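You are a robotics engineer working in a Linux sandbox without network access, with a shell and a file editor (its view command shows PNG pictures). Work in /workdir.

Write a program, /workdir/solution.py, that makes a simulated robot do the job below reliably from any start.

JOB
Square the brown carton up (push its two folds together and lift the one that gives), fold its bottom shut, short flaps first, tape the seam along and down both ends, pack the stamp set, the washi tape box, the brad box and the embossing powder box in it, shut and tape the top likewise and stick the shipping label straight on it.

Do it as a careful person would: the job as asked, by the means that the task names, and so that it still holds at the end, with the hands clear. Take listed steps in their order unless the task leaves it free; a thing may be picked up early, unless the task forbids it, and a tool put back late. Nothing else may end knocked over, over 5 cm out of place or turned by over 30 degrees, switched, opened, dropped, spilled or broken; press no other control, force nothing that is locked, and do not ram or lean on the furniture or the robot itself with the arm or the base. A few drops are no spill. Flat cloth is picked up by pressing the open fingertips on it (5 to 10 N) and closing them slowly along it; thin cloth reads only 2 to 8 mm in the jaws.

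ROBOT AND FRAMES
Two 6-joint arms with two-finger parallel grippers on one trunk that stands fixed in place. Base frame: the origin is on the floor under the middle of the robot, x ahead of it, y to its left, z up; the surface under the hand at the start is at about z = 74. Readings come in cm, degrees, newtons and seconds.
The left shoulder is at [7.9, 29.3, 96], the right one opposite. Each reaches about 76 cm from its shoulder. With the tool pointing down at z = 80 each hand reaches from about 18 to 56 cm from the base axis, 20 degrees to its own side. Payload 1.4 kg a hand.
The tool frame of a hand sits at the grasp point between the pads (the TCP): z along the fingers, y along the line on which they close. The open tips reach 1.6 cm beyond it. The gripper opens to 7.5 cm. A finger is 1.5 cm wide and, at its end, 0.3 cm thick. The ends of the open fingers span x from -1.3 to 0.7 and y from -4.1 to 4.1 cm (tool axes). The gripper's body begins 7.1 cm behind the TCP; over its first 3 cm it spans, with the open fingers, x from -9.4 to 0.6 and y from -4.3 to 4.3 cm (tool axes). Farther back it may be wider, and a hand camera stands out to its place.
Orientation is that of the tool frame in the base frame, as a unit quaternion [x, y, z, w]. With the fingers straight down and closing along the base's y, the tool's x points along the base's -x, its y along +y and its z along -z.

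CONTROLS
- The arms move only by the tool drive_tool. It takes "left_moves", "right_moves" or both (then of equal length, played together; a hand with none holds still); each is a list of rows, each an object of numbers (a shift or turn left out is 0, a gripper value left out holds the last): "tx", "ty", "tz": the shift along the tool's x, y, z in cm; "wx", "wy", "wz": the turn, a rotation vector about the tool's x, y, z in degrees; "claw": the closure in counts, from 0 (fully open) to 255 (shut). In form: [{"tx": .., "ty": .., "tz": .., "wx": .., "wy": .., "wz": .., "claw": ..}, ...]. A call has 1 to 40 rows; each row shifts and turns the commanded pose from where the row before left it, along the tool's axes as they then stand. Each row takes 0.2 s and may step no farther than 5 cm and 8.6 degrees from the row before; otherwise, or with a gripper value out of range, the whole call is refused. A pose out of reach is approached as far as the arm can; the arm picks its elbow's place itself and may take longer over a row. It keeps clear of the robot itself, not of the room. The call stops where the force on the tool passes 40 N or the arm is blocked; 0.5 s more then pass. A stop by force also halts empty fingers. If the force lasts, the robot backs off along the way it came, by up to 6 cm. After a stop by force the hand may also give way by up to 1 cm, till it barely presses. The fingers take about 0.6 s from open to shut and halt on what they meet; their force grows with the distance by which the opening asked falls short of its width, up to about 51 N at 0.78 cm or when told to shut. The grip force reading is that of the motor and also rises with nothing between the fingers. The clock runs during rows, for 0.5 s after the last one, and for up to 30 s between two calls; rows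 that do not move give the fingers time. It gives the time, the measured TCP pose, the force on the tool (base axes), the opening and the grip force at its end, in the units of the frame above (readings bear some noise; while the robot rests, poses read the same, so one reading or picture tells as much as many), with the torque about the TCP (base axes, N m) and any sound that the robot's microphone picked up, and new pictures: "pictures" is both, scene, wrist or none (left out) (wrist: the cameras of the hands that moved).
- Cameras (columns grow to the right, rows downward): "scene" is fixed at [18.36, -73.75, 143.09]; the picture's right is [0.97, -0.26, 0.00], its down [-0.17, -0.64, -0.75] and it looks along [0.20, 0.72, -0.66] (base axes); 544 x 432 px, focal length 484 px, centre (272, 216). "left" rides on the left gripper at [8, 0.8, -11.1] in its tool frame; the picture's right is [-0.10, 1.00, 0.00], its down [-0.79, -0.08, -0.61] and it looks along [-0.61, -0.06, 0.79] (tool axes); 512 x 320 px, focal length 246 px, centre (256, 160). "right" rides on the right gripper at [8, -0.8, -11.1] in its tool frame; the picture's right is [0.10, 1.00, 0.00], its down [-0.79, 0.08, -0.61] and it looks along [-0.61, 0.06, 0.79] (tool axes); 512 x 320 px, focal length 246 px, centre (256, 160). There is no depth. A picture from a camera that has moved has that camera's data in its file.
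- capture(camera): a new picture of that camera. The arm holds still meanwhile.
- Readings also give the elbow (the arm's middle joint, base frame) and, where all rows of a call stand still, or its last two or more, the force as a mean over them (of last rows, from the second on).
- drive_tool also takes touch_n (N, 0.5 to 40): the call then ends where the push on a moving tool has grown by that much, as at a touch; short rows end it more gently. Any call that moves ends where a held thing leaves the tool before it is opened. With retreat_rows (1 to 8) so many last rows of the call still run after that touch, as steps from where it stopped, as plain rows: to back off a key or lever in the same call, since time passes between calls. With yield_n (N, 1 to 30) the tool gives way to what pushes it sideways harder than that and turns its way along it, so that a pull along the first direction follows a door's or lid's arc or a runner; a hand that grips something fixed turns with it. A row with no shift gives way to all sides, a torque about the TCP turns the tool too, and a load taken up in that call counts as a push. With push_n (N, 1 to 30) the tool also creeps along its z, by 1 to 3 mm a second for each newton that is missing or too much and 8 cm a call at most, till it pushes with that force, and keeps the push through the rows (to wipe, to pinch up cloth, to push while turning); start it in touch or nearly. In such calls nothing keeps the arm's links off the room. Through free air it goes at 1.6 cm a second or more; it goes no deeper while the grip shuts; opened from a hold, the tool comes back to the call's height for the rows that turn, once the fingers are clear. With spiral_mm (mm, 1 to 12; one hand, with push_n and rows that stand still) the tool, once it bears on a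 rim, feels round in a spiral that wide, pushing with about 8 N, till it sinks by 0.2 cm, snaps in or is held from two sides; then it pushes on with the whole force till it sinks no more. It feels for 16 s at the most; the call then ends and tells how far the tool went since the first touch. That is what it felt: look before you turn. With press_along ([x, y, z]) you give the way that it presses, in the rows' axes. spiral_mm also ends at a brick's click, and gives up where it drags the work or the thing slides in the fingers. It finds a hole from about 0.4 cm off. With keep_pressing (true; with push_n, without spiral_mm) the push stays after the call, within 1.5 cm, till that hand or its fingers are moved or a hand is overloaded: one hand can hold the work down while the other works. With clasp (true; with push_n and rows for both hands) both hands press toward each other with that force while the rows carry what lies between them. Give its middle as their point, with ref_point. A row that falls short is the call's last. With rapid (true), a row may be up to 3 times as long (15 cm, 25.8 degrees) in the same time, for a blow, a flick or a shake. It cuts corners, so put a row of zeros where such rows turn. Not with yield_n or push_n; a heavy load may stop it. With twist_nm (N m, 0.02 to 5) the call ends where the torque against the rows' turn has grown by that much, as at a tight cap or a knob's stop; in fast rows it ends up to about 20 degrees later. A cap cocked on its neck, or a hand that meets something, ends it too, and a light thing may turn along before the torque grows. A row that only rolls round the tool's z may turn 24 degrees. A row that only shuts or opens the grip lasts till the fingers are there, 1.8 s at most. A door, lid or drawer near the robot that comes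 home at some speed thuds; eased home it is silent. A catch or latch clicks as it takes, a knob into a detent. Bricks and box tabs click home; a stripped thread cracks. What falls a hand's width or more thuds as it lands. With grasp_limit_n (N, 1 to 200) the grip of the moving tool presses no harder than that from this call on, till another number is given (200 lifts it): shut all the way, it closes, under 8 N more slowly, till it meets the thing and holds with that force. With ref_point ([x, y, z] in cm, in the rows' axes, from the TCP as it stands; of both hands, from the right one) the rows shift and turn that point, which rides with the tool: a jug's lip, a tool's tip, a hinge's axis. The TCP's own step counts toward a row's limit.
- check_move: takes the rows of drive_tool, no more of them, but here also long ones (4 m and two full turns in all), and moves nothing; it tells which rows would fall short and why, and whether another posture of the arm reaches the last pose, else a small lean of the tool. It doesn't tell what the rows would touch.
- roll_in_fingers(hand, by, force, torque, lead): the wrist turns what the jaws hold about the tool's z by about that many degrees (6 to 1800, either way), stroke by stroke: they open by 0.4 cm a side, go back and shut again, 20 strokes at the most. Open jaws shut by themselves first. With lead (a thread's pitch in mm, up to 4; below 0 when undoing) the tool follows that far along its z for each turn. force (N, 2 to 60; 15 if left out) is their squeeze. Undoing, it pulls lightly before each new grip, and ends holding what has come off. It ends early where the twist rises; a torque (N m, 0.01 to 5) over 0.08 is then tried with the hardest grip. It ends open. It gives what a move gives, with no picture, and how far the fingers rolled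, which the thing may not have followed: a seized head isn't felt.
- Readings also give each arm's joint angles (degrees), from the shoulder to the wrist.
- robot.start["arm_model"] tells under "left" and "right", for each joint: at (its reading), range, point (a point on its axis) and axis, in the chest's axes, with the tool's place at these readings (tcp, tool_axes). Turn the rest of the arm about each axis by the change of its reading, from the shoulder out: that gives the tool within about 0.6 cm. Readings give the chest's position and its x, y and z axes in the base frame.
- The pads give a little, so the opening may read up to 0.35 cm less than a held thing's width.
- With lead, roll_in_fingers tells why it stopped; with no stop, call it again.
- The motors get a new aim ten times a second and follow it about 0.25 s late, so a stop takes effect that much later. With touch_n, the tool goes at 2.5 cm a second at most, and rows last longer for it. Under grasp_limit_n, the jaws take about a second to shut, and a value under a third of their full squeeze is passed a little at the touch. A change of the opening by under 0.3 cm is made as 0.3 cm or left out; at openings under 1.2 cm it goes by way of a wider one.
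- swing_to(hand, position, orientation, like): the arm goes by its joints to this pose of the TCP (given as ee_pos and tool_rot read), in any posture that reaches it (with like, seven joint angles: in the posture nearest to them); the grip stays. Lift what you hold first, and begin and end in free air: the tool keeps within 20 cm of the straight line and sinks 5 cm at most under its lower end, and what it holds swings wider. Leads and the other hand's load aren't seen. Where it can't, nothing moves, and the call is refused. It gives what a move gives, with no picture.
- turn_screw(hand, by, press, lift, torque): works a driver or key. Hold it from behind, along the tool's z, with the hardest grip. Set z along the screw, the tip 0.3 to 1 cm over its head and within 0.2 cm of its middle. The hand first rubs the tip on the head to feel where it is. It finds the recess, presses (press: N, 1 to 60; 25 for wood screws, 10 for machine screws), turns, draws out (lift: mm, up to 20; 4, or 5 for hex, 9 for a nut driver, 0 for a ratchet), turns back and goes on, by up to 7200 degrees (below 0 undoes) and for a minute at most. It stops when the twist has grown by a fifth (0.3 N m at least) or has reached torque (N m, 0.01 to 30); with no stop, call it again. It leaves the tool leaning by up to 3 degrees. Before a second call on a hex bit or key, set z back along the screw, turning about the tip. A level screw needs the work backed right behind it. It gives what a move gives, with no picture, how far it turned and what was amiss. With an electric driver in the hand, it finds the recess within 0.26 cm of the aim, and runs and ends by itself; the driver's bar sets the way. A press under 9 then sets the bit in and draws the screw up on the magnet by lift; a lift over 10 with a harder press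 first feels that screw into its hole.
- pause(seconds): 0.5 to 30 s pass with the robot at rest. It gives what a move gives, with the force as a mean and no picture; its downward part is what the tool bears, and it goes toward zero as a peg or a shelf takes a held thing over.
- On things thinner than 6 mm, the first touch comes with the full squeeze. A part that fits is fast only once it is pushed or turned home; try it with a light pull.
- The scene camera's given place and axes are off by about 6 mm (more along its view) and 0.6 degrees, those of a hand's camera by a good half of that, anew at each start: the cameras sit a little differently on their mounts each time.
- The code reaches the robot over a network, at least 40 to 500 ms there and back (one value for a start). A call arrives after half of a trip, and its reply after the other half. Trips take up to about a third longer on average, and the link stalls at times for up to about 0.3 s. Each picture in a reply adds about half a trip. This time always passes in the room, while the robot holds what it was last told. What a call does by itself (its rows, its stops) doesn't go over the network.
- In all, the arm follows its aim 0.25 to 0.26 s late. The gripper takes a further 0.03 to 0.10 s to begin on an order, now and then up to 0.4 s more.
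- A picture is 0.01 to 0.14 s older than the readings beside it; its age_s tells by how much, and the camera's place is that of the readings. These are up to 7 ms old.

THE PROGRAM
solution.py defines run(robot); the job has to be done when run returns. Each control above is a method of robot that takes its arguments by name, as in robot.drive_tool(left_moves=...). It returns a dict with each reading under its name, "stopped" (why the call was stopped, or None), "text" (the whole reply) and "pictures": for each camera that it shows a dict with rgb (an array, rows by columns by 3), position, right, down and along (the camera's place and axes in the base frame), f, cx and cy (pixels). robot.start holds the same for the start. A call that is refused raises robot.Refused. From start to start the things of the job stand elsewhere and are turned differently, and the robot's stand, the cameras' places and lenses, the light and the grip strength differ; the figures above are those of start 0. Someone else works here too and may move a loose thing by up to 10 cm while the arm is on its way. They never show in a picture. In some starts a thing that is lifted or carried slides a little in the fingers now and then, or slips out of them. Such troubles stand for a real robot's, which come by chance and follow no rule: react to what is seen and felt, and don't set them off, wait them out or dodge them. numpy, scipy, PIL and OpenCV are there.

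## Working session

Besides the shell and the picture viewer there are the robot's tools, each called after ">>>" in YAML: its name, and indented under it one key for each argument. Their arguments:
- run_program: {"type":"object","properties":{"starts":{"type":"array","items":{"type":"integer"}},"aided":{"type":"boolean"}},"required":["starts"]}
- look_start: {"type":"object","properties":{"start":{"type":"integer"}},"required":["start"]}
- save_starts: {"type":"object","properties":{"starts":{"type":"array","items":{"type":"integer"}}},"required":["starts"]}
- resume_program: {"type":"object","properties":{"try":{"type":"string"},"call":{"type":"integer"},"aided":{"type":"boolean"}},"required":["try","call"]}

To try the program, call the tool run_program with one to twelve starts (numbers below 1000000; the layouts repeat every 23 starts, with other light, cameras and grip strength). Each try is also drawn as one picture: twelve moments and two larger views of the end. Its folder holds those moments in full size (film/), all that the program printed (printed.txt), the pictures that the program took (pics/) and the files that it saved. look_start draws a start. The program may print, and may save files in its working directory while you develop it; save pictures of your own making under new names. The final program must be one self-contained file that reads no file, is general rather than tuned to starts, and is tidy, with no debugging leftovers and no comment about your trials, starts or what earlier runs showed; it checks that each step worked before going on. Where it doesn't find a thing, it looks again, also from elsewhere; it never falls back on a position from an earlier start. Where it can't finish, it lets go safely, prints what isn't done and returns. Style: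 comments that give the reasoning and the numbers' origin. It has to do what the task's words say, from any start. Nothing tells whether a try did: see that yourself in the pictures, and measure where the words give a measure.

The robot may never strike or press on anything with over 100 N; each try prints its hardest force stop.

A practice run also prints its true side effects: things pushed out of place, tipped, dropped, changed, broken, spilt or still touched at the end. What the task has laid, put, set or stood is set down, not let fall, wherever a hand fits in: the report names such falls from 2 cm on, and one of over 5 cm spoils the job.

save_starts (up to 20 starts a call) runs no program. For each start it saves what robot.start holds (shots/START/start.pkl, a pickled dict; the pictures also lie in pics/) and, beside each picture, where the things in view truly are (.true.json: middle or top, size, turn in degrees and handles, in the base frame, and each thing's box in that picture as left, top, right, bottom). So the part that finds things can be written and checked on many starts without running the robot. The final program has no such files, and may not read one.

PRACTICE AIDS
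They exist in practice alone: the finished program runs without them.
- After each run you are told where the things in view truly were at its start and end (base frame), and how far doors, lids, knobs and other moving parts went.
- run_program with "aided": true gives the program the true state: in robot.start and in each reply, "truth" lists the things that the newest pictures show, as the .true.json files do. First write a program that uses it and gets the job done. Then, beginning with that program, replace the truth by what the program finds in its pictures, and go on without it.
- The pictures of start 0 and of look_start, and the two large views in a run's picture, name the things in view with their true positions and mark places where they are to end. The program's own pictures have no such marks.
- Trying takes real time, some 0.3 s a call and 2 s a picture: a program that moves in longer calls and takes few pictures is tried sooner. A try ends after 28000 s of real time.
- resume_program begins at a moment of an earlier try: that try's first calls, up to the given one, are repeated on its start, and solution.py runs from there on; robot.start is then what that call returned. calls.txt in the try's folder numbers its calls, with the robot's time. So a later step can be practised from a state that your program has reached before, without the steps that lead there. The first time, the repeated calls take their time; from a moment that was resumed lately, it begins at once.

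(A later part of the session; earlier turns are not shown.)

>>> run_program:
  starts: [24,25,28,30,33,34,37,39,41,42,44,45]
  aided: true

```text
start 24: the program ran to its end; ended at 1864 s after 917 calls; force stops 0; side effects: none; picture: runs/129_start24/film.png
truly, at the start (base frame, cm): brown carton middle [38.0, -20.5, 74.2], turned -72.0 degrees; stamp set middle [32.2, -0.2, 75.5], turned 12.0 degrees; brown carton inside top [34.0, -21.8, 81.3], turned -72.0 degrees; washi tape box middle [27.1, 8.6, 75.9], turned -94.0 degrees; brad box middle [42.7, 0.9, 75.2], turned 5.0 degrees; embossing powder box middle [33.9, 9.1, 75.7], turned -98.0 degrees; shipping label middle [51.1, 5.9, 81.5], turned -92.0 degrees; brown carton left bottom flap middle [29.4, -20.1, 74.8], turned to 0.0 degrees (shut 90.0, open 0.0); brown carton front bottom flap middle [30.0, -23.1, 74.2], turned to 0.0 degrees (shut 90.0, open 0.0); brown carton left wall middle [37.1, -17.7, 74.8], turned to 2.0 degrees (shut 90.0, open 0.0); brown carton back bottom flap middle [34.3, -36.4, 75.1], turned to 0.0 degrees (shut 90.0, open 0.0); brown carton back wall middle [42.2, -33.9, 75.1], turned to 178.0 degrees (shut 90.0, open 0.0); brown carton left top flap middle [44.7, -15.2, 74.8], turned to 0.0 degrees (shut 90.0, open 0.0); brown carton front top flap middle [46.0, -18.0, 74.2], turned to 0.0 degrees (shut 90.0, open 0.0); brown carton back top flap middle [50.2, -31.3, 75.1], turned to 0.0 degrees (shut 90.0, open 0.0); red tape gun middle [42.4, -51.9, 76.9], turned 10.0 degrees
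truly, at the end (base frame, cm): brown carton middle [47.6, -18.1, 79.0], turned -56.0 degrees; shipping label middle [41.5, -22.2, 84.0], turned -146.0 degrees; brown carton back top flap middle [38.9, -24.5, 83.8], turned to 90.3 degrees (shut 90.0, open 0.0); brown carton back wall middle [36.0, -26.5, 79.0], turned to 91.9 degrees (shut 90.0, open 0.0); brown carton right top flap middle [45.4, -27.8, 83.4], turned to 90.0 degrees (shut 90.0, open 0.0); brown carton left top flap middle [38.1, -16.8, 83.0], turned to 96.3 degrees (shut 90.0, open 0.0); brown carton front top flap middle [44.7, -20.1, 83.8], turned to 90.3 degrees (shut 90.0, open 0.0); brown carton right wall middle [47.5, -30.7, 79.0], turned to 88.1 degrees (shut 90.0, open 0.0); brown carton left wall middle [36.0, -13.9, 79.0], turned to 88.1 degrees (shut 90.0, open 0.0); red tape gun middle [42.1, -52.4, 76.9], turned 9.0 degrees
truly, parts that move: brown carton left bottom flap turns from 90 (shut) to 0 (open) degrees: 0 at the start, 0 to 157.5 on the way, 89.8 at the end; brown carton front bottom flap turns from 90 (shut) to 0 (open) degrees: 0 at the start, -2.1 to 90.6 on the way, 90 at the end; brown carton left wall turns from 90 (shut) to 0 (open) degrees: 2 at the start, 2 to 135 on the way, 88.1 at the end; brown carton back bottom flap turns from 90 (shut) to 0 (open) degrees: 0 at the start, -2.6 to 90.5 on the way, 90 at the end; brown carton back wall turns from 90 (shut) to 0 (open) degrees: 178 at the start, 45 to 178 on the way, 91.9 at the end; brown carton left top flap turns from 90 (shut) to 0 (open) degrees: 0 at the start, -56.7 to 158.9 on the way, 96.3 at the end; brown carton front top flap turns from 90 (shut) to 0 (open) degrees: 0 at the start, -3.7 to 90.4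 on the way, 90.3 at the end; brown carton back top flap turns from 90 (shut) to 0 (open) degrees: 0 at the start, 0 to 90.4 on the way, 90.3 at the end
recover in shut2 # 752
recover in taped2 # 775

start 25: the program ran to its end; ended at 1816 s after 884 calls; force stops 0; side effects: none; picture: runs/129_start25/film.png
truly, at the start (base frame, cm): stamp set middle [29.1, 4.6, 75.5], turned 161.0 degrees; brown carton inside top [25.3, -15.5, 81.3], turned -68.0 degrees; washi tape box middle [23.1, 16.6, 75.9], turned -5.0 degrees; brad box middle [41.5, 8.3, 75.2], turned -69.0 degrees; embossing powder box middle [49.5, -10.8, 75.7], turned -55.0 degrees; shipping label middle [53.1, 12.2, 81.5], turned -93.0 degrees; brown carton back wall middle [34.5, -26.9, 75.1], turned to 178.0 degrees (shut 90.0, open 0.0); brown carton back top flap middle [42.2, -23.7, 75.1], turned to 0.0 degrees (shut 90.0, open 0.0); brown carton left wall middle [28.0, -11.1, 74.8], turned to 2.0 degrees (shut 90.0, open 0.0); brown carton front top flap middle [36.9, -10.7, 74.2], turned to 0.0 degrees (shut 90.0, open 0.0); brown carton right wall middle [35.6, -29.7, 74.4], turned to 2.0 degrees (shut 90.0, open 0.0); brown carton left top flap middle [35.4, -8.1, 74.8], turned to 0.0 degrees (shut 90.0, open 0.0); brown carton back bottom flap middle [26.7, -30.1, 75.1], turned to 0.0 degrees (shut 90.0, open 0.0); brown carton front bottom flap middle [21.4, -17.1, 74.2], turned to 0.0 degrees (shut 90.0, open 0.0); brown carton left bottom flap middle [20.6, -14.2, 74.8], turned to 0.0 degrees (shut 90.0, open 0.0); brown carton right bottom flap middle [28.2, -32.7, 74.4], turned to -0.0 degrees (shut 90.0, open 0.0)
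truly, at the end (base frame, cm): brown carton middle [49.1, -20.4, 79.0], turned -53.0 degrees; shipping label middle [43.8, -24.9, 84.0], turned -142.0 degrees; label feeder middle [55.7, 12.0, 77.7], turned -93.0 degrees; folded purple t-shirt middle [28.5, -76.9, 77.0], turned -89.0 degrees; folded purple t-shirt middle [29.1, -76.4, 75.0], turned -91.0 degrees; red tape gun middle [37.7, -47.0, 76.9], turned 9.0 degrees
truly, parts that move: brown carton back wall turns from 90 (shut) to 0 (open) degrees: 178 at the start, 45 to 178 on the way, 91.7 at the end; brown carton back top flap turns from 90 (shut) to 0 (open) degrees: 0 at the start, -0.1 to 90.4 on the way, 90.3 at the end; brown carton left wall turns from 90 (shut) to 0 (open) degrees: 2 at the start, 2 to 135 on the way, 88.3 at the end; brown carton front top flap turns from 90 (shut) to 0 (open) degrees: 0 at the start, -3 to 90.4 on the way, 90.4 at the end; brown carton right wall turns from 90 (shut) to 0 (open) degrees: 2 at the start, 2 to 135 on the way, 88.3 at the end; brown carton left top flap turns from 90 (shut) to 0 (open) degrees: 0 at the start, -53 to 154.7 on the way, 93.9 at the end; brown carton back bottom flap turns from 90 (shut) to 0 (open) degrees: 0 at the start, -5.7 to 90.7 on the way, 90 at the end; brown carton front bottom flap turns from 90 (shut) to 0 (open) degrees: 0 at the start, -4.4 to 90.6 on the way, 90.1 at the end

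start 28: the program ran to its end; ended at 2116 s after 1017 calls; force stops 0; side effects: none; picture: runs/129_start28/film.png
truly, at the start (base frame, cm): brown carton middle [42.5, -20.8, 74.2], turned -90.0 degrees; stamp set middle [40.9, -5.5, 75.5], turned 5.0 degrees; brown carton inside top [38.3, -20.8, 81.3], turned -90.0 degrees; washi tape box middle [37.2, 6.5, 75.9], turned 82.0 degrees; brad box middle [60.1, -11.7, 75.2], turned 122.0 degrees; embossing powder box middle [51.8, 6.2, 75.7], turned 171.0 degrees; shipping label middle [61.0, 1.2, 81.5], turned -90.0 degrees; brown carton back bottom flap middle [34.1, -34.7, 75.1], turned to 0.0 degrees (shut 90.0, open 0.0); brown carton front bottom flap middle [34.1, -20.8, 74.2], turned to 0.0 degrees (shut 90.0, open 0.0); brown carton back wall middle [42.5, -34.7, 75.1], turned to 178.0 degrees (shut 90.0, open 0.0); brown carton left bottom flap middle [34.5, -17.7, 74.8], turned to 0.0 degrees (shut 90.0, open 0.0); brown carton left wall middle [42.5, -17.7, 74.8], turned to 2.0 degrees (shut 90.0, open 0.0); brown carton back top flap middle [50.9, -34.7, 75.1], turned to 0.0 degrees (shut 90.0, open 0.0); brown carton front top flap middle [50.9, -20.8, 74.2], turned to 0.0 degrees (shut 90.0, open 0.0); brown carton left top flap middle [50.5, -17.7, 74.8], turned to 0.0 degrees (shut 90.0, open 0.0); red tape gun middle [47.4, -56.9, 76.9], turned 10.0 degrees
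truly, at the end (base frame, cm): brown carton middle [48.2, -18.0, 79.0], turned -55.0 degrees; shipping label middle [43.1, -22.9, 84.0], turned -146.0 degrees; brown carton back top flap middle [39.6, -24.6, 83.8], turned to 90.2 degrees (shut 90.0, open 0.0); brown carton back wall middle [36.7, -26.7, 79.0], turned to 92.4 degrees (shut 90.0, open 0.0); brown carton right top flap middle [46.1, -27.9, 83.4], turned to 90.3 degrees (shut 90.0, open 0.0); brown carton left top flap middle [38.8, -16.8, 83.1], turned to 95.1 degrees (shut 90.0, open 0.0); brown carton front top flap middle [45.2, -20.1, 83.8], turned to 90.4 degrees (shut 90.0, open 0.0); brown carton right wall middle [48.3, -30.7, 79.0], turned to 87.6 degrees (shut 90.0, open 0.0); brown carton left wall middle [36.6, -14.0, 79.0], turned to 87.6 degrees (shut 90.0, open 0.0); red tape gun middle [47.2, -57.5, 76.9], turned 10.0 degrees
truly, parts that move: brown carton back bottom flap turns from 90 (shut) to 0 (open) degrees: 0 at the start, -3.9 to 90.6 on the way, 90 at the end; brown carton front bottom flap turns from 90 (shut) to 0 (open) degrees: 0 at the start, -8.7 to 90.5 on the way, 90 at the end; brown carton back wall turns from 90 (shut) to 0 (open) degrees: 178 at the start, 45 to 178 on the way, 92.4 at the end; brown carton left bottom flap turns from 90 (shut) to 0 (open) degrees: 0 at the start, 0 to 157 on the way, 89.7 at the end; brown carton left wall turns from 90 (shut) to 0 (open) degrees: 2 at the start, 2 to 135 on the way, 87.6 at the end; brown carton back top flap turns from 90 (shut) to 0 (open) degrees: 0 at the start, -0.2 to 90.4 on the way, 90.2 at the end; brown carton front top flap turns from 90 (shut) to 0 (open) degrees: 0 at the start, -5.2 to 90.4 on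 the way, 90.4 at the end; brown carton left top flap turns from 90 (shut) to 0 (open) degrees: 0 at the start, -52.5 to 156.7 on the way, 95.1 at the end
recover in shut1 # 207

start 30: the program ran to its end; ended at 1970 s after 965 calls; force stops 0; side effects: none; picture: runs/129_start30/film.png
truly, at the start (base frame, cm): stamp set middle [34.8, 0.9, 75.5], turned -2.0 degrees; brown carton inside top [33.2, -18.5, 81.3], turned -87.0 degrees; washi tape box middle [34.7, 9.6, 75.9], turned 136.0 degrees; brad box middle [50.4, 0.2, 75.2], turned 8.0 degrees; embossing powder box middle [44.7, 10.5, 75.7], turned -57.0 degrees; shipping label middle [61.0, 6.2, 81.5], turned -90.0 degrees; brown carton back bottom flap middle [29.9, -32.8, 75.1], turned to 0.0 degrees (shut 90.0, open 0.0); brown carton front bottom flap middle [29.0, -18.8, 74.2], turned to 0.0 degrees (shut 90.0, open 0.0); brown carton left bottom flap middle [29.2, -15.8, 74.8], turned to 0.0 degrees (shut 90.0, open 0.0); brown carton back wall middle [38.2, -32.3, 75.1], turned to 178.0 degrees (shut 90.0, open 0.0); brown carton left wall middle [37.2, -15.3, 74.8], turned to 2.0 degrees (shut 90.0, open 0.0); brown carton right bottom flap middle [30.4, -35.7, 74.4], turned to -0.0 degrees (shut 90.0, open 0.0); brown carton right wall middle [38.4, -35.3, 74.4], turned to 2.0 degrees (shut 90.0, open 0.0); brown carton back top flap middle [46.6, -31.8, 75.1], turned to 0.0 degrees (shut 90.0, open 0.0); brown carton front top flap middle [45.8, -17.8, 74.2], turned to 0.0 degrees (shut 90.0, open 0.0); brown carton left top flap middle [45.2, -14.8, 74.8], turned to 0.0 degrees (shut 90.0, open 0.0)
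truly, at the end (base frame, cm): brown carton middle [48.3, -17.2, 79.0], turned -57.0 degrees; shipping label middle [41.7, -21.2, 84.0], turned -147.0 degrees; brown carton back wall middle [36.4, -25.3, 79.0], turned to 91.2 degrees (shut 90.0, open 0.0)
truly, parts that move: brown carton back bottom flap turns from 90 (shut) to 0 (open) degrees: 0 at the start, -2.8 to 90.7 on the way, 90 at the end; brown carton front bottom flap turns from 90 (shut) to 0 (open) degrees: 0 at the start, -2.8 to 90.6 on the way, 90 at the end; brown carton left bottom flap turns from 90 (shut) to 0 (open) degrees: 0 at the start, 0 to 158 on the way, 89.7 at the end; brown carton back wall turns from 90 (shut) to 0 (open) degrees: 178 at the start, 45 to 178 on the way, 91.2 at the end; brown carton left wall turns from 90 (shut) to 0 (open) degrees: 2 at the start, 2 to 135 on the way, 88.8 at the end; brown carton right bottom flap turns from 90 (shut) to 0 (open) degrees: -0 at the start, -0 to 161.8 on the way, 89.7 at the end; brown carton right wall turns from 90 (shut) to 0 (open) degrees: 2 at the start, 2 to 135 on the way, 88.8 at the end; brown carton back top flap turns from 90 (shut) to 0 (open) degrees: 0 at the start, -1 to 90.4 on the way, 90.2 at the end
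recover in shut1 # 261
recover in stamp # 486

start 33: the program ran to its end; ended at 2079 s after 1001 calls; force stops 0; side effects: none; picture: runs/129_start33/film.png
truly, at the start (base frame, cm): brown carton middle [47.1, -4.6, 74.2], turned -81.0 degrees; stamp set middle [41.1, 11.3, 75.5], turned 160.0 degrees; brown carton inside top [43.0, -5.3, 81.3], turned -81.0 degrees; washi tape box middle [36.1, 21.1, 75.9], turned 12.0 degrees; brad box middle [51.4, 12.5, 75.2], turned 61.0 degrees; embossing powder box middle [55.5, 21.7, 75.7], turned -23.0 degrees; shipping label middle [65.6, 17.2, 81.5], turned -92.0 degrees; brown carton left bottom flap middle [38.8, -2.8, 74.8], turned to 0.0 degrees (shut 90.0, open 0.0); brown carton front bottom flap middle [38.8, -5.9, 74.2], turned to 0.0 degrees (shut 90.0, open 0.0); brown carton back bottom flap middle [40.9, -19.7, 75.1], turned to 0.0 degrees (shut 90.0, open 0.0); brown carton left wall middle [46.7, -1.6, 74.8], turned to 2.0 degrees (shut 90.0, open 0.0); brown carton back wall middle [49.2, -18.4, 75.1], turned to 178.0 degrees (shut 90.0, open 0.0); brown carton left top flap middle [54.6, -0.4, 74.8], turned to 0.0 degrees (shut 90.0, open 0.0); brown carton front top flap middle [55.4, -3.4, 74.2], turned to 0.0 degrees (shut 90.0, open 0.0); brown carton back top flap middle [57.5, -17.2, 75.1], turned to 0.0 degrees (shut 90.0, open 0.0)
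truly, at the end (base frame, cm): brown carton middle [48.1, -17.8, 79.0], turned -53.0 degrees; shipping label middle [42.3, -22.1, 84.0], turned -144.0 degrees; brown carton back top flap middle [39.4, -24.2, 83.8], turned to 90.2 degrees (shut 90.0, open 0.0); brown carton back wall middle [36.6, -26.4, 79.0], turned to 89.5 degrees (shut 90.0, open 0.0); brown carton right top flap middle [46.4, -27.3, 83.4], turned to 90.0 degrees (shut 90.0, open 0.0); brown carton left top flap middle [38.3, -16.8, 83.4], turned to 90.0 degrees (shut 90.0, open 0.0); brown carton front top flap middle [45.3, -20.0, 83.8], turned to 90.3 degrees (shut 90.0, open 0.0); brown carton right wall middle [48.5, -30.2, 79.0], turned to 90.5 degrees (shut 90.0, open 0.0); brown carton left wall middle [36.2, -14.0, 79.0], turned to 90.5 degrees (shut 90.0, open 0.0); red tape gun middle [47.7, -42.1, 76.9], turned 10.0 degrees; folded purple t-shirt middle [38.5, -71.9, 77.0], turned -89.0 degrees; folded purple t-shirt middle [39.1, -71.4, 75.0], turned -91.0 degrees
truly, parts that move: brown carton left bottom flap turns from 90 (shut) to 0 (open) degrees: 0 at the start, 0 to 157.2 on the way, 89.7 at the end; brown carton front bottom flap turns from 90 (shut) to 0 (open) degrees: 0 at the start, -3.3 to 90.7 on the way, 90 at the end; brown carton back bottom flap turns from 90 (shut) to 0 (open) degrees: 0 at the start, -4.2 to 90.6 on the way, 90 at the end; brown carton left wall turns from 90 (shut) to 0 (open) degrees: 2 at the start, 2 to 135 on the way, 90.5 at the end; brown carton back wall turns from 90 (shut) to 0 (open) degrees: 178 at the start, 45 to 178 on the way, 89.5 at the end; brown carton left top flap turns from 90 (shut) to 0 (open) degrees: 0 at the start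, -53.6 to 147.9 on the way, 90 at the end; brown carton front top flap turns from 90 (shut) to 0 (open) degrees: 0 at the start, -3.3 to 90.4 on the way, 90.3 at the end; brown carton back top flap turns from 90 (shut) to 0 (open) degrees: 0 at the start, 0 to 90.4 on the way, 90.2 at the end
recover in embos # 546
recover in shut2 # 745
recover in shut2 # 787

start 34: the program ran to its end; ended at 1750 s after 842 calls; force stops 0; side effects: none; picture: runs/129_start34/film.png
truly, at the start (base frame, cm): stamp set middle [38.0, 6.0, 75.5], turned -77.0 degrees; brown carton inside top [36.0, -18.9, 81.3], turned -75.0 degrees; washi tape box middle [52.3, -1.2, 75.9], turned 67.0 degrees; brad box middle [63.7, -11.9, 75.2], turned 159.0 degrees; embossing powder box middle [47.1, 7.6, 75.7], turned -4.0 degrees; shipping label middle [62.2, 6.6, 81.5], turned -95.0 degrees; brown carton left bottom flap middle [31.6, -17.0, 74.8], turned to 0.0 degrees (shut 90.0, open 0.0); brown carton front bottom flap middle [31.9, -20.0, 74.2], turned to 0.0 degrees (shut 90.0, open 0.0); brown carton left wall middle [39.3, -15.0, 74.8], turned to 2.0 degrees (shut 90.0, open 0.0); brown carton back bottom flap middle [35.5, -33.5, 75.1], turned to 0.0 degrees (shut 90.0, open 0.0); brown carton back wall middle [43.6, -31.4, 75.1], turned to 178.0 degrees (shut 90.0, open 0.0); brown carton left top flap middle [47.0, -12.9, 74.8], turned to 0.0 degrees (shut 90.0, open 0.0); brown carton front top flap middle [48.2, -15.7, 74.2], turned to 0.0 degrees (shut 90.0, open 0.0); brown carton right bottom flap middle [36.7, -36.3, 74.4], turned to -0.0 degrees (shut 90.0, open 0.0); brown carton right wall middle [44.4, -34.3, 74.4], turned to 2.0 degrees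 (shut 90.0, open 0.0); brown carton back top flap middle [51.7, -29.2, 75.1], turned to 0.0 degrees (shut 90.0, open 0.0)
truly, at the end (base frame, cm): brown carton middle [48.3, -17.8, 79.0], turned -58.0 degrees; shipping label middle [42.3, -22.2, 84.0], turned -147.0 degrees; brown carton back wall middle [36.4, -25.7, 79.0], turned to 91.9 degrees (shut 90.0, open 0.0)
truly, parts that move: brown carton left bottom flap turns from 90 (shut) to 0 (open) degrees: 0 at the start, 0 to 156.9 on the way, 89.7 at the end; brown carton front bottom flap turns from 90 (shut) to 0 (open) degrees: 0 at the start, -2.1 to 90.5 on the way, 90 at the end; brown carton left wall turns from 90 (shut) to 0 (open) degrees: 2 at the start, 2 to 135 on the way, 88.1 at the end; brown carton back bottom flap turns from 90 (shut) to 0 (open) degrees: 0 at the start, -3.5 to 90.6 on the way, 90 at the end; brown carton back wall turns from 90 (shut) to 0 (open) degrees: 178 at the start, 45 to 178 on the way, 91.9 at the end; brown carton left top flap turns from 90 (shut) to 0 (open) degrees: 0 at the start, -57.7 to 157 on the way, 94.8 at the end; brown carton front top flap turns from 90 (shut) to 0 (open) degrees: 0 at the start, -3.6 to 90.5 on the way, 90.4 at the end; brown carton right bottom flap turns from 90 (shut) to 0 (open) degrees: -0 at the start, -0 to 160.7 on the way, 89.7 at the end

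start 37: the program ran to its end; ended at 2148 s after 913 calls; force stops 0; side effects: none; picture: runs/129_start37/film.png
truly, at the start (base frame, cm): stamp set middle [35.0, -3.2, 75.5], turned 0.0 degrees; brown carton inside top [41.0, -21.1, 81.3], turned -90.0 degrees; washi tape box middle [37.3, 5.2, 75.9], turned 71.0 degrees; brad box middle [44.5, -1.6, 75.2], turned 92.0 degrees; embossing powder box middle [46.5, 5.2, 75.7], turned 0.0 degrees; shipping label middle [61.0, 1.2, 81.5], turned -90.0 degrees; brown carton left bottom flap middle [37.3, -18.1, 74.8], turned to 0.0 degrees (shut 90.0, open 0.0); brown carton front bottom flap middle [36.9, -21.1, 74.2], turned to 0.0 degrees (shut 90.0, open 0.0); brown carton left wall middle [45.2, -18.1, 74.8], turned to 2.0 degrees (shut 90.0, open 0.0); brown carton back bottom flap middle [36.9, -35.1, 75.1], turned to 0.0 degrees (shut 90.0, open 0.0); brown carton right bottom flap middle [37.3, -38.1, 74.4], turned to -0.0 degrees (shut 90.0, open 0.0); brown carton back wall middle [45.2, -35.1, 75.1], turned to 178.0 degrees (shut 90.0, open 0.0); brown carton left top flap middle [53.2, -18.1, 74.8], turned to 0.0 degrees (shut 90.0, open 0.0); brown carton front top flap middle [53.6, -21.1, 74.2], turned to 0.0 degrees (shut 90.0, open 0.0); brown carton right wall middle [45.2, -38.1, 74.4], turned to 2.0 degrees (shut 90.0, open 0.0); brown carton back top flap middle [53.6, -35.1, 75.1], turned to 0.0 degrees (shut 90.0, open 0.0)
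truly, at the end (base frame, cm): brown carton middle [50.7, -16.5, 79.0], turned -56.0 degrees; shipping label middle [45.1, -20.8, 84.0], turned -143.0 degrees
truly, parts that move: brown carton left bottom flap turns from 90 (shut) to 0 (open) degrees: 0 at the start, 0 to 157.4 on the way, 89.7 at the end; brown carton front bottom flap turns from 90 (shut) to 0 (open) degrees: 0 at the start, -2.2 to 90.5 on the way, 90 at the end; brown carton left wall turns from 90 (shut) to 0 (open) degrees: 2 at the start, 2 to 135 on the way, 87.9 at the end; brown carton back bottom flap turns from 90 (shut) to 0 (open) degrees: 0 at the start, -3 to 90.6 on the way, 90 at the end; brown carton right bottom flap turns from 90 (shut) to 0 (open) degrees: -0 at the start, -0 to 159.7 on the way, 89.7 at the end; brown carton back wall turns from 90 (shut) to 0 (open) degrees: 178 at the start, 45 to 178 on the way, 92.1 at the end; brown carton left top flap turns from 90 (shut) to 0 (open) degrees: 0 at the start, -51.7 to 154.8 on the way, 93.6 at the end; brown carton front top flap turns from 90 (shut) to 0 (open) degrees: 0 at the start, -4.2 to 90.5 on the way, 90.3 at the end
recover in brad # 518

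start 39: the program ran to its end; ended at 1977 s after 1000 calls; force stops 0; side effects: none; picture: runs/129_start39/film.png
truly, at the start (base frame, cm): stamp set middle [40.2, 1.9, 75.5], turned -114.0 degrees; brown carton inside top [44.8, -13.3, 81.3], turned -118.0 degrees; washi tape box middle [37.3, 11.6, 75.9], turned 2.0 degrees; brad box middle [53.1, 1.6, 75.2], turned -144.0 degrees; embossing powder box middle [52.2, 10.7, 75.7], turned -10.0 degrees; shipping label middle [64.6, 6.6, 81.5], turned -85.0 degrees; brown carton back bottom flap middle [34.6, -23.8, 75.1], turned to 0.0 degrees (shut 90.0, open 0.0); brown carton back wall middle [42.1, -27.7, 75.1], turned to 178.0 degrees (shut 90.0, open 0.0); brown carton right wall middle [40.6, -30.4, 74.4], turned to 2.0 degrees (shut 90.0, open 0.0); brown carton front bottom flap middle [41.1, -11.4, 74.2], turned to 0.0 degrees (shut 90.0, open 0.0); brown carton left bottom flap middle [42.9, -8.9, 74.8], turned to 0.0 degrees (shut 90.0, open 0.0); brown carton back top flap middle [49.5, -31.6, 75.1], turned to 0.0 degrees (shut 90.0, open 0.0); brown carton left wall middle [50.0, -12.6, 74.8], turned to 2.0 degrees (shut 90.0, open 0.0); brown carton front top flap middle [56.0, -19.2, 74.2], turned to 0.0 degrees (shut 90.0, open 0.0); brown carton left top flap middle [57.0, -16.4, 74.8], turned to 0.0 degrees (shut 90.0, open 0.0); red tape gun middle [47.4, -51.9, 76.9], turned 10.0 degrees
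truly, at the end (base frame, cm): brown carton middle [48.2, -18.1, 79.0], turned -55.0 degrees; shipping label middle [43.1, -22.6, 84.0], turned -145.0 degrees
truly, parts that move: brown carton back bottom flap turns from 90 (shut) to 0 (open) degrees: 0 at the start, -6.1 to 90.7 on the way, 90 at the end; brown carton back wall turns from 90 (shut) to 0 (open) degrees: 178 at the start, 45 to 178 on the way, 91.4 at the end; brown carton right wall turns from 90 (shut) to 0 (open) degrees: 2 at the start, 2 to 135 on the way, 88.6 at the end; brown carton front bottom flap turns from 90 (shut) to 0 (open) degrees: 0 at the start, -6 to 90.6 on the way, 90 at the end; brown carton left bottom flap turns from 90 (shut) to 0 (open) degrees: 0 at the start, 0 to 157.3 on the way, 89.7 at the end; brown carton back top flap turns from 90 (shut) to 0 (open) degrees: 0 at the start, -0.9 to 90.3 on the way, 90.2 at the end; brown carton left wall turns from 90 (shut) to 0 (open) degrees: 2 at the start, 2 to 135 on the way, 88.6 at the end; brown carton front top flap turns from 90 (shut) to 0 (open) degrees: 0 at the start, -3.2 to 90.3 on the way, 90.3 at the end

start 41: the program ran to its end; ended at 1766 s after 877 calls; force stops 0; side effects: none; picture: runs/129_start41/film.png
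truly, at the start (base frame, cm): brown carton middle [45.9, -21.1, 74.2], turned -88.0 degrees; stamp set middle [46.3, -2.9, 75.5], turned 147.0 degrees; brown carton inside top [41.7, -21.3, 81.3], turned -88.0 degrees; washi tape box middle [36.0, 5.7, 75.9], turned -8.0 degrees; brad box middle [61.8, -15.3, 75.2], turned 123.0 degrees; embossing powder box middle [34.8, -2.5, 75.7], turned 18.0 degrees; shipping label middle [63.9, 2.0, 81.5], turned -90.0 degrees; brown carton left bottom flap middle [37.8, -18.4, 74.8], turned to 0.0 degrees (shut 90.0, open 0.0); brown carton front bottom flap middle [37.6, -21.4, 74.2], turned to 0.0 degrees (shut 90.0, open 0.0); brown carton back bottom flap middle [38.1, -35.4, 75.1], turned to 0.0 degrees (shut 90.0, open 0.0); brown carton left wall middle [45.8, -18.1, 74.8], turned to 2.0 degrees (shut 90.0, open 0.0); brown carton back wall middle [46.5, -35.1, 75.1], turned to 178.0 degrees (shut 90.0, open 0.0); brown carton left top flap middle [53.8, -17.8, 74.8], turned to 0.0 degrees (shut 90.0, open 0.0); brown carton front top flap middle [54.3, -20.8, 74.2], turned to 0.0 degrees (shut 90.0, open 0.0); brown carton back top flap middle [54.9, -34.7, 75.1], turned to 0.0 degrees (shut 90.0, open 0.0); red tape gun middle [47.4, -56.8, 76.9], turned 10.0 degrees
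truly, at the end (base frame, cm): brown carton middle [48.5, -17.9, 79.0], turned -56.0 degrees; shipping label middle [42.6, -22.8, 84.0], turned -147.0 degrees; brown carton back top flap middle [39.9, -24.5, 83.8], turned to 90.2 degrees (shut 90.0, open 0.0); brown carton back wall middle [36.9, -26.5, 79.0], turned to 92.3 degrees (shut 90.0, open 0.0); brown carton right top flap middle [46.3, -27.8, 83.4], turned to 90.0 degrees (shut 90.0, open 0.0); brown carton left top flap middle [39.1, -16.7, 83.0], turned to 96.1 degrees (shut 90.0, open 0.0); brown carton front top flap middle [45.5, -20.0, 83.8], turned to 90.3 degrees (shut 90.0, open 0.0); brown carton right wall middle [48.4, -30.6, 79.0], turned to 87.7 degrees (shut 90.0, open 0.0); brown carton left wall middle [37.0, -13.8, 79.0], turned to 87.7 degrees (shut 90.0, open 0.0); red tape gun middle [46.3, -57.1, 76.9], turned 9.0 degrees
truly, parts that move: brown carton left bottom flap turns from 90 (shut) to 0 (open) degrees: 0 at the start, 0 to 157.1 on the way, 89.8 at the end; brown carton front bottom flap turns from 90 (shut) to 0 (open) degrees: 0 at the start, -1.8 to 90.5 on the way, 90 at the end; brown carton back bottom flap turns from 90 (shut) to 0 (open) degrees: 0 at the start, -1.9 to 90.5 on the way, 90 at the end; brown carton left wall turns from 90 (shut) to 0 (open) degrees: 2 at the start, 2 to 135 on the way, 87.7 at the end; brown carton back wall turns from 90 (shut) to 0 (open) degrees: 178 at the start, 45 to 178 on the way, 92.3 at the end; brown carton left top flap turns from 90 (shut) to 0 (open) degrees: 0 at the start, -56.9 to 158.6 on the way, 96.1 at the end; brown carton front top flap turns from 90 (shut) to 0 (open) degrees: 0 at the start, -4 to 90.4 on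 the way, 90.3 at the end; brown carton back top flap turns from 90 (shut) to 0 (open) degrees: 0 at the start, 0 to 90.4 on the way, 90.2 at the end
recover in taped2 # 706

start 42: the program ran to its end; ended at 1918 s after 903 calls; force stops 0; side effects: none; picture: runs/129_start42/film.png
truly, at the start (base frame, cm): brown carton middle [42.5, -15.8, 74.2], turned -90.0 degrees; stamp set middle [41.1, 0.3, 75.5], turned -62.0 degrees; brown carton inside top [38.3, -15.8, 81.3], turned -90.0 degrees; washi tape box middle [35.0, 10.3, 75.9], turned 0.0 degrees; brad box middle [51.6, 3.4, 75.2], turned 120.0 degrees; embossing powder box middle [59.3, -6.8, 75.7], turned 103.0 degrees; shipping label middle [61.0, 6.2, 81.5], turned -90.0 degrees; brown carton left bottom flap middle [34.5, -12.7, 74.8], turned to 0.0 degrees (shut 90.0, open 0.0); brown carton front bottom flap middle [34.1, -15.8, 74.2], turned to 0.0 degrees (shut 90.0, open 0.0); brown carton back bottom flap middle [34.1, -29.7, 75.1], turned to 0.0 degrees (shut 90.0, open 0.0); brown carton left wall middle [42.5, -12.7, 74.8], turned to 2.0 degrees (shut 90.0, open 0.0); brown carton back wall middle [42.5, -29.7, 75.1], turned to 178.0 degrees (shut 90.0, open 0.0); brown carton left top flap middle [50.5, -12.7, 74.8], turned to 0.0 degrees (shut 90.0, open 0.0); brown carton front top flap middle [50.9, -15.8, 74.2], turned to 0.0 degrees (shut 90.0, open 0.0); brown carton back top flap middle [50.9, -29.7, 75.1], turned to 0.0 degrees (shut 90.0, open 0.0)
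truly, at the end (base frame, cm): brown carton middle [49.2, -18.4, 79.0], turned -55.0 degrees; shipping label middle [43.5, -23.2, 84.0], turned -145.0 degrees; brown carton back top flap middle [40.7, -25.0, 83.8], turned to 90.2 degrees (shut 90.0, open 0.0); brown carton back wall middle [37.8, -27.1, 79.0], turned to 92.8 degrees (shut 90.0, open 0.0); brown carton right top flap middle [47.1, -28.3, 83.4], turned to 90.0 degrees (shut 90.0, open 0.0); brown carton left top flap middle [39.9, -17.2, 83.2], turned to 93.8 degrees (shut 90.0, open 0.0); brown carton front top flap middle [46.3, -20.4, 83.8], turned to 90.3 degrees (shut 90.0, open 0.0); brown carton right wall middle [49.3, -31.1, 79.0], turned to 87.2 degrees (shut 90.0, open 0.0); brown carton left wall middle [37.7, -14.3, 79.0], turned to 87.2 degrees (shut 90.0, open 0.0); red tape gun middle [46.7, -52.6, 76.9], turned 10.0 degrees
truly, parts that move: brown carton left bottom flap turns from 90 (shut) to 0 (open) degrees: 0 at the start, 0 to 157.3 on the way, 89.7 at the end; brown carton front bottom flap turns from 90 (shut) to 0 (open) degrees: 0 at the start, -1.6 to 90.5 on the way, 90 at the end; brown carton back bottom flap turns from 90 (shut) to 0 (open) degrees: 0 at the start, -2.7 to 90.6 on the way, 90 at the end; brown carton left wall turns from 90 (shut) to 0 (open) degrees: 2 at the start, 2 to 135 on the way, 87.2 at the end; brown carton back wall turns from 90 (shut) to 0 (open) degrees: 178 at the start, 45 to 178 on the way, 92.8 at the end; brown carton left top flap turns from 90 (shut) to 0 (open) degrees: 0 at the start, -52.1 to 154.4 on the way, 93.8 at the end; brown carton front top flap turns from 90 (shut) to 0 (open) degrees: 0 at the start, -4.5 to 90.4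 on the way, 90.3 at the end; brown carton back top flap turns from 90 (shut) to 0 (open) degrees: 0 at the start, 0 to 90.4 on the way, 90.2 at the end

start 44: the program ran to its end; ended at 1168 s after 546 calls; force stops 0; side effects: none; picture: runs/129_start44/film.png
truly, at the start (base frame, cm): brown carton middle [40.6, -6.4, 74.2], turned -80.0 degrees; stamp set middle [37.6, 12.7, 75.5], turned 8.0 degrees; brown carton inside top [36.5, -7.1, 81.3], turned -80.0 degrees; washi tape box middle [36.7, 21.0, 75.9], turned 9.0 degrees; brad box middle [50.7, 10.2, 75.2], turned 174.0 degrees; embossing powder box middle [53.7, 18.4, 75.7], turned -105.0 degrees; shipping label middle [69.9, 17.0, 81.5], turned -82.0 degrees; brown carton front bottom flap middle [32.4, -7.8, 74.2], turned to 0.0 degrees (shut 90.0, open 0.0); brown carton left bottom flap middle [32.2, -4.8, 74.8], turned to 0.0 degrees (shut 90.0, open 0.0); brown carton back bottom flap middle [34.8, -21.6, 75.1], turned to 0.0 degrees (shut 90.0, open 0.0); brown carton right bottom flap middle [35.7, -24.5, 74.4], turned to -0.0 degrees (shut 90.0, open 0.0); brown carton left wall middle [40.1, -3.4, 74.8], turned to 2.0 degrees (shut 90.0, open 0.0); brown carton back wall middle [43.0, -20.2, 75.1], turned to 178.0 degrees (shut 90.0, open 0.0); brown carton right wall middle [43.5, -23.2, 74.4], turned to 2.0 degrees (shut 90.0, open 0.0); brown carton left top flap middle [48.0, -2.1, 74.8], turned to 0.0 degrees (shut 90.0, open 0.0); brown carton front top flap middle [48.9, -5.0, 74.2], turned to 0.0 degrees (shut 90.0, open 0.0)
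truly, at the end (base frame, cm): brown carton middle [47.7, -13.5, 79.0], turned -90.0 degrees; stamp set middle [38.2, 8.5, 75.5], turned -19.0 degrees; washi tape box middle [36.7, 21.0, 75.9], turned 9.0 degrees; brad box middle [50.7, 10.2, 75.2], turned 174.0 degrees; embossing powder box middle [53.7, 18.4, 75.7], turned -105.0 degrees; shipping label middle [69.9, 17.0, 81.5], turned -82.0 degrees; brown carton left top flap middle [40.6, -1.8, 86.7], turned to -23.8 degrees (shut 90.0, open 0.0); brown carton left wall middle [40.6, -3.3, 79.0], turned to 90.3 degrees (shut 90.0, open 0.0); brown carton left bottom flap middle [40.5, -6.8, 74.9], turned to 96.1 degrees (shut 90.0, open 0.0); brown carton back top flap middle [33.3, -13.3, 87.4], turned to 0.6 degrees (shut 90.0, open 0.0); brown carton back wall middle [33.3, -13.3, 79.0], turned to 89.7 degrees (shut 90.0, open 0.0); brown carton back bottom flap middle [36.9, -13.4, 74.2], turned to 90.6 degrees (shut 90.0, open 0.0); brown carton front top flap middle [47.7, -13.5, 87.4], turned to -0.6 degrees (shut 90.0, open 0.0); brown carton front bottom flap middle [44.1, -13.5, 74.2], turned to 90.8 degrees (shut 90.0, open 0.0); brown carton right wall middle [40.4, -23.6, 79.0], turned to 90.3 degrees (shut 90.0, open 0.0); brown carton right top flap middle [40.4, -25.1, 86.7], turned to -24.6 degrees (shut 90.0, open 0.0)
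truly, parts that move: brown carton front bottom flap turns from 90 (shut) to 0 (open) degrees: 0 at the start, -1.4 to 91 on the way, 90.8 at the end; brown carton left bottom flap turns from 90 (shut) to 0 (open) degrees: 0 at the start, 0 to 157.3 on the way, 96.1 at the end; brown carton back bottom flap turns from 90 (shut) to 0 (open) degrees: 0 at the start, -2.9 to 90.9 on the way, 90.6 at the end; brown carton right bottom flap turns from 90 (shut) to 0 (open) degrees: -0 at the start, -0 to 164.3 on the way, 97.5 at the end; brown carton left wall turns from 90 (shut) to 0 (open) degrees: 2 at the start, 2 to 135 on the way, 90.3 at the end; brown carton back wall turns from 90 (shut) to 0 (open) degrees: 178 at the start, 45 to 178 on the way, 89.7 at the end; brown carton right wall turns from 90 (shut) to 0 (open) degrees: 2 at the start, 2 to 135 on the way, 90.3 at the end; brown carton left top flap turns from 90 (shut) to 0 (open) degrees: 0 at the start, -52.4 to 0 on the way, -23.8 at the end
recover in taped1 # 295
recover in stamp # 468
recover in stamp # 483
recover in stamp # 498
recover in stamp # 513
recover in stamp # 528
FAILED 9  is not where it was" % thing.name)
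<run_path>.Trouble: the stamp set is not where it was

start 45: the program ran to its end; ended at 2278 s after 1192 calls; force stops 0; side effects: none; picture: runs/129_start45/film.png
truly, at the start (base frame, cm): brown carton middle [47.5, -5.8, 74.2], turned -90.0 degrees; stamp set middle [40.0, 11.8, 75.5], turned 0.0 degrees; brown carton inside top [43.3, -5.8, 81.3], turned -90.0 degrees; washi tape box middle [35.9, 20.0, 75.9], turned -108.0 degrees; brad box middle [67.2, 3.9, 75.2], turned 111.0 degrees; embossing powder box middle [55.2, 14.2, 75.7], turned -73.0 degrees; shipping label middle [66.0, 16.2, 81.5], turned -90.0 degrees; brown carton back bottom flap middle [39.1, -19.7, 75.1], turned to 0.0 degrees (shut 90.0, open 0.0); brown carton front bottom flap middle [39.1, -5.8, 74.2], turned to 0.0 degrees (shut 90.0, open 0.0); brown carton left bottom flap middle [39.5, -2.7, 74.8], turned to 0.0 degrees (shut 90.0, open 0.0); brown carton right bottom flap middle [39.5, -22.8, 74.4], turned to -0.0 degrees (shut 90.0, open 0.0); brown carton back wall middle [47.5, -19.7, 75.1], turned to 178.0 degrees (shut 90.0, open 0.0); brown carton left wall middle [47.5, -2.7, 74.8], turned to 2.0 degrees (shut 90.0, open 0.0); brown carton right wall middle [47.5, -22.8, 74.4], turned to 2.0 degrees (shut 90.0, open 0.0); brown carton back top flap middle [55.9, -19.7, 75.1], turned to 0.0 degrees (shut 90.0, open 0.0); brown carton front top flap middle [55.9, -5.8, 74.2], turned to 0.0 degrees (shut 90.0, open 0.0)
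truly, at the end (base frame, cm): brown carton middle [48.5, -18.5, 79.0], turned -54.0 degrees; shipping label middle [43.0, -23.3, 84.0], turned -144.0 degrees; brown carton back wall middle [37.2, -27.3, 79.0], turned to 91.7 degrees (shut 90.0, open 0.0); brown carton back top flap middle [40.1, -25.2, 83.8], turned to 90.2 degrees (shut 90.0, open 0.0); folded purple t-shirt middle [43.6, -71.6, 77.0], turned -87.0 degrees; folded purple t-shirt middle [44.2, -71.3, 75.0], turned -91.0 degrees; brown carton right top flap middle [46.7, -28.2, 83.4], turned to 90.7 degrees (shut 90.0, open 0.0)
truly, parts that move: brown carton back bottom flap turns from 90 (shut) to 0 (open) degrees: 0 at the start, -0.2 to 90.7 on the way, 90 at the end; brown carton front bottom flap turns from 90 (shut) to 0 (open) degrees: 0 at the start, 0 to 90.6 on the way, 90 at the end; brown carton left bottom flap turns from 90 (shut) to 0 (open) degrees: 0 at the start, 0 to 157.5 on the way, 89.7 at the end; brown carton right bottom flap turns from 90 (shut) to 0 (open) degrees: -0 at the start, -0 to 162 on the way, 89.7 at the end; brown carton back wall turns from 90 (shut) to 0 (open) degrees: 178 at the start, 45 to 178 on the way, 91.7 at the end; brown carton left wall turns from 90 (shut) to 0 (open) degrees: 2 at the start, 2 to 135 on the way, 88.3 at the end; brown carton right wall turns from 90 (shut) to 0 (open) degrees: 2 at the start, 2 to 135 on the way, 88.3 at the end; brown carton back top flap turns from 90 (shut) to 0 (open) degrees: 0 at the start, -0.1 to 90.5 on the way, 90.2 at the end
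recover in stamp # 430
recover in stamp # 476
recover in stamp # 524
recover in taped2 # 1018
```

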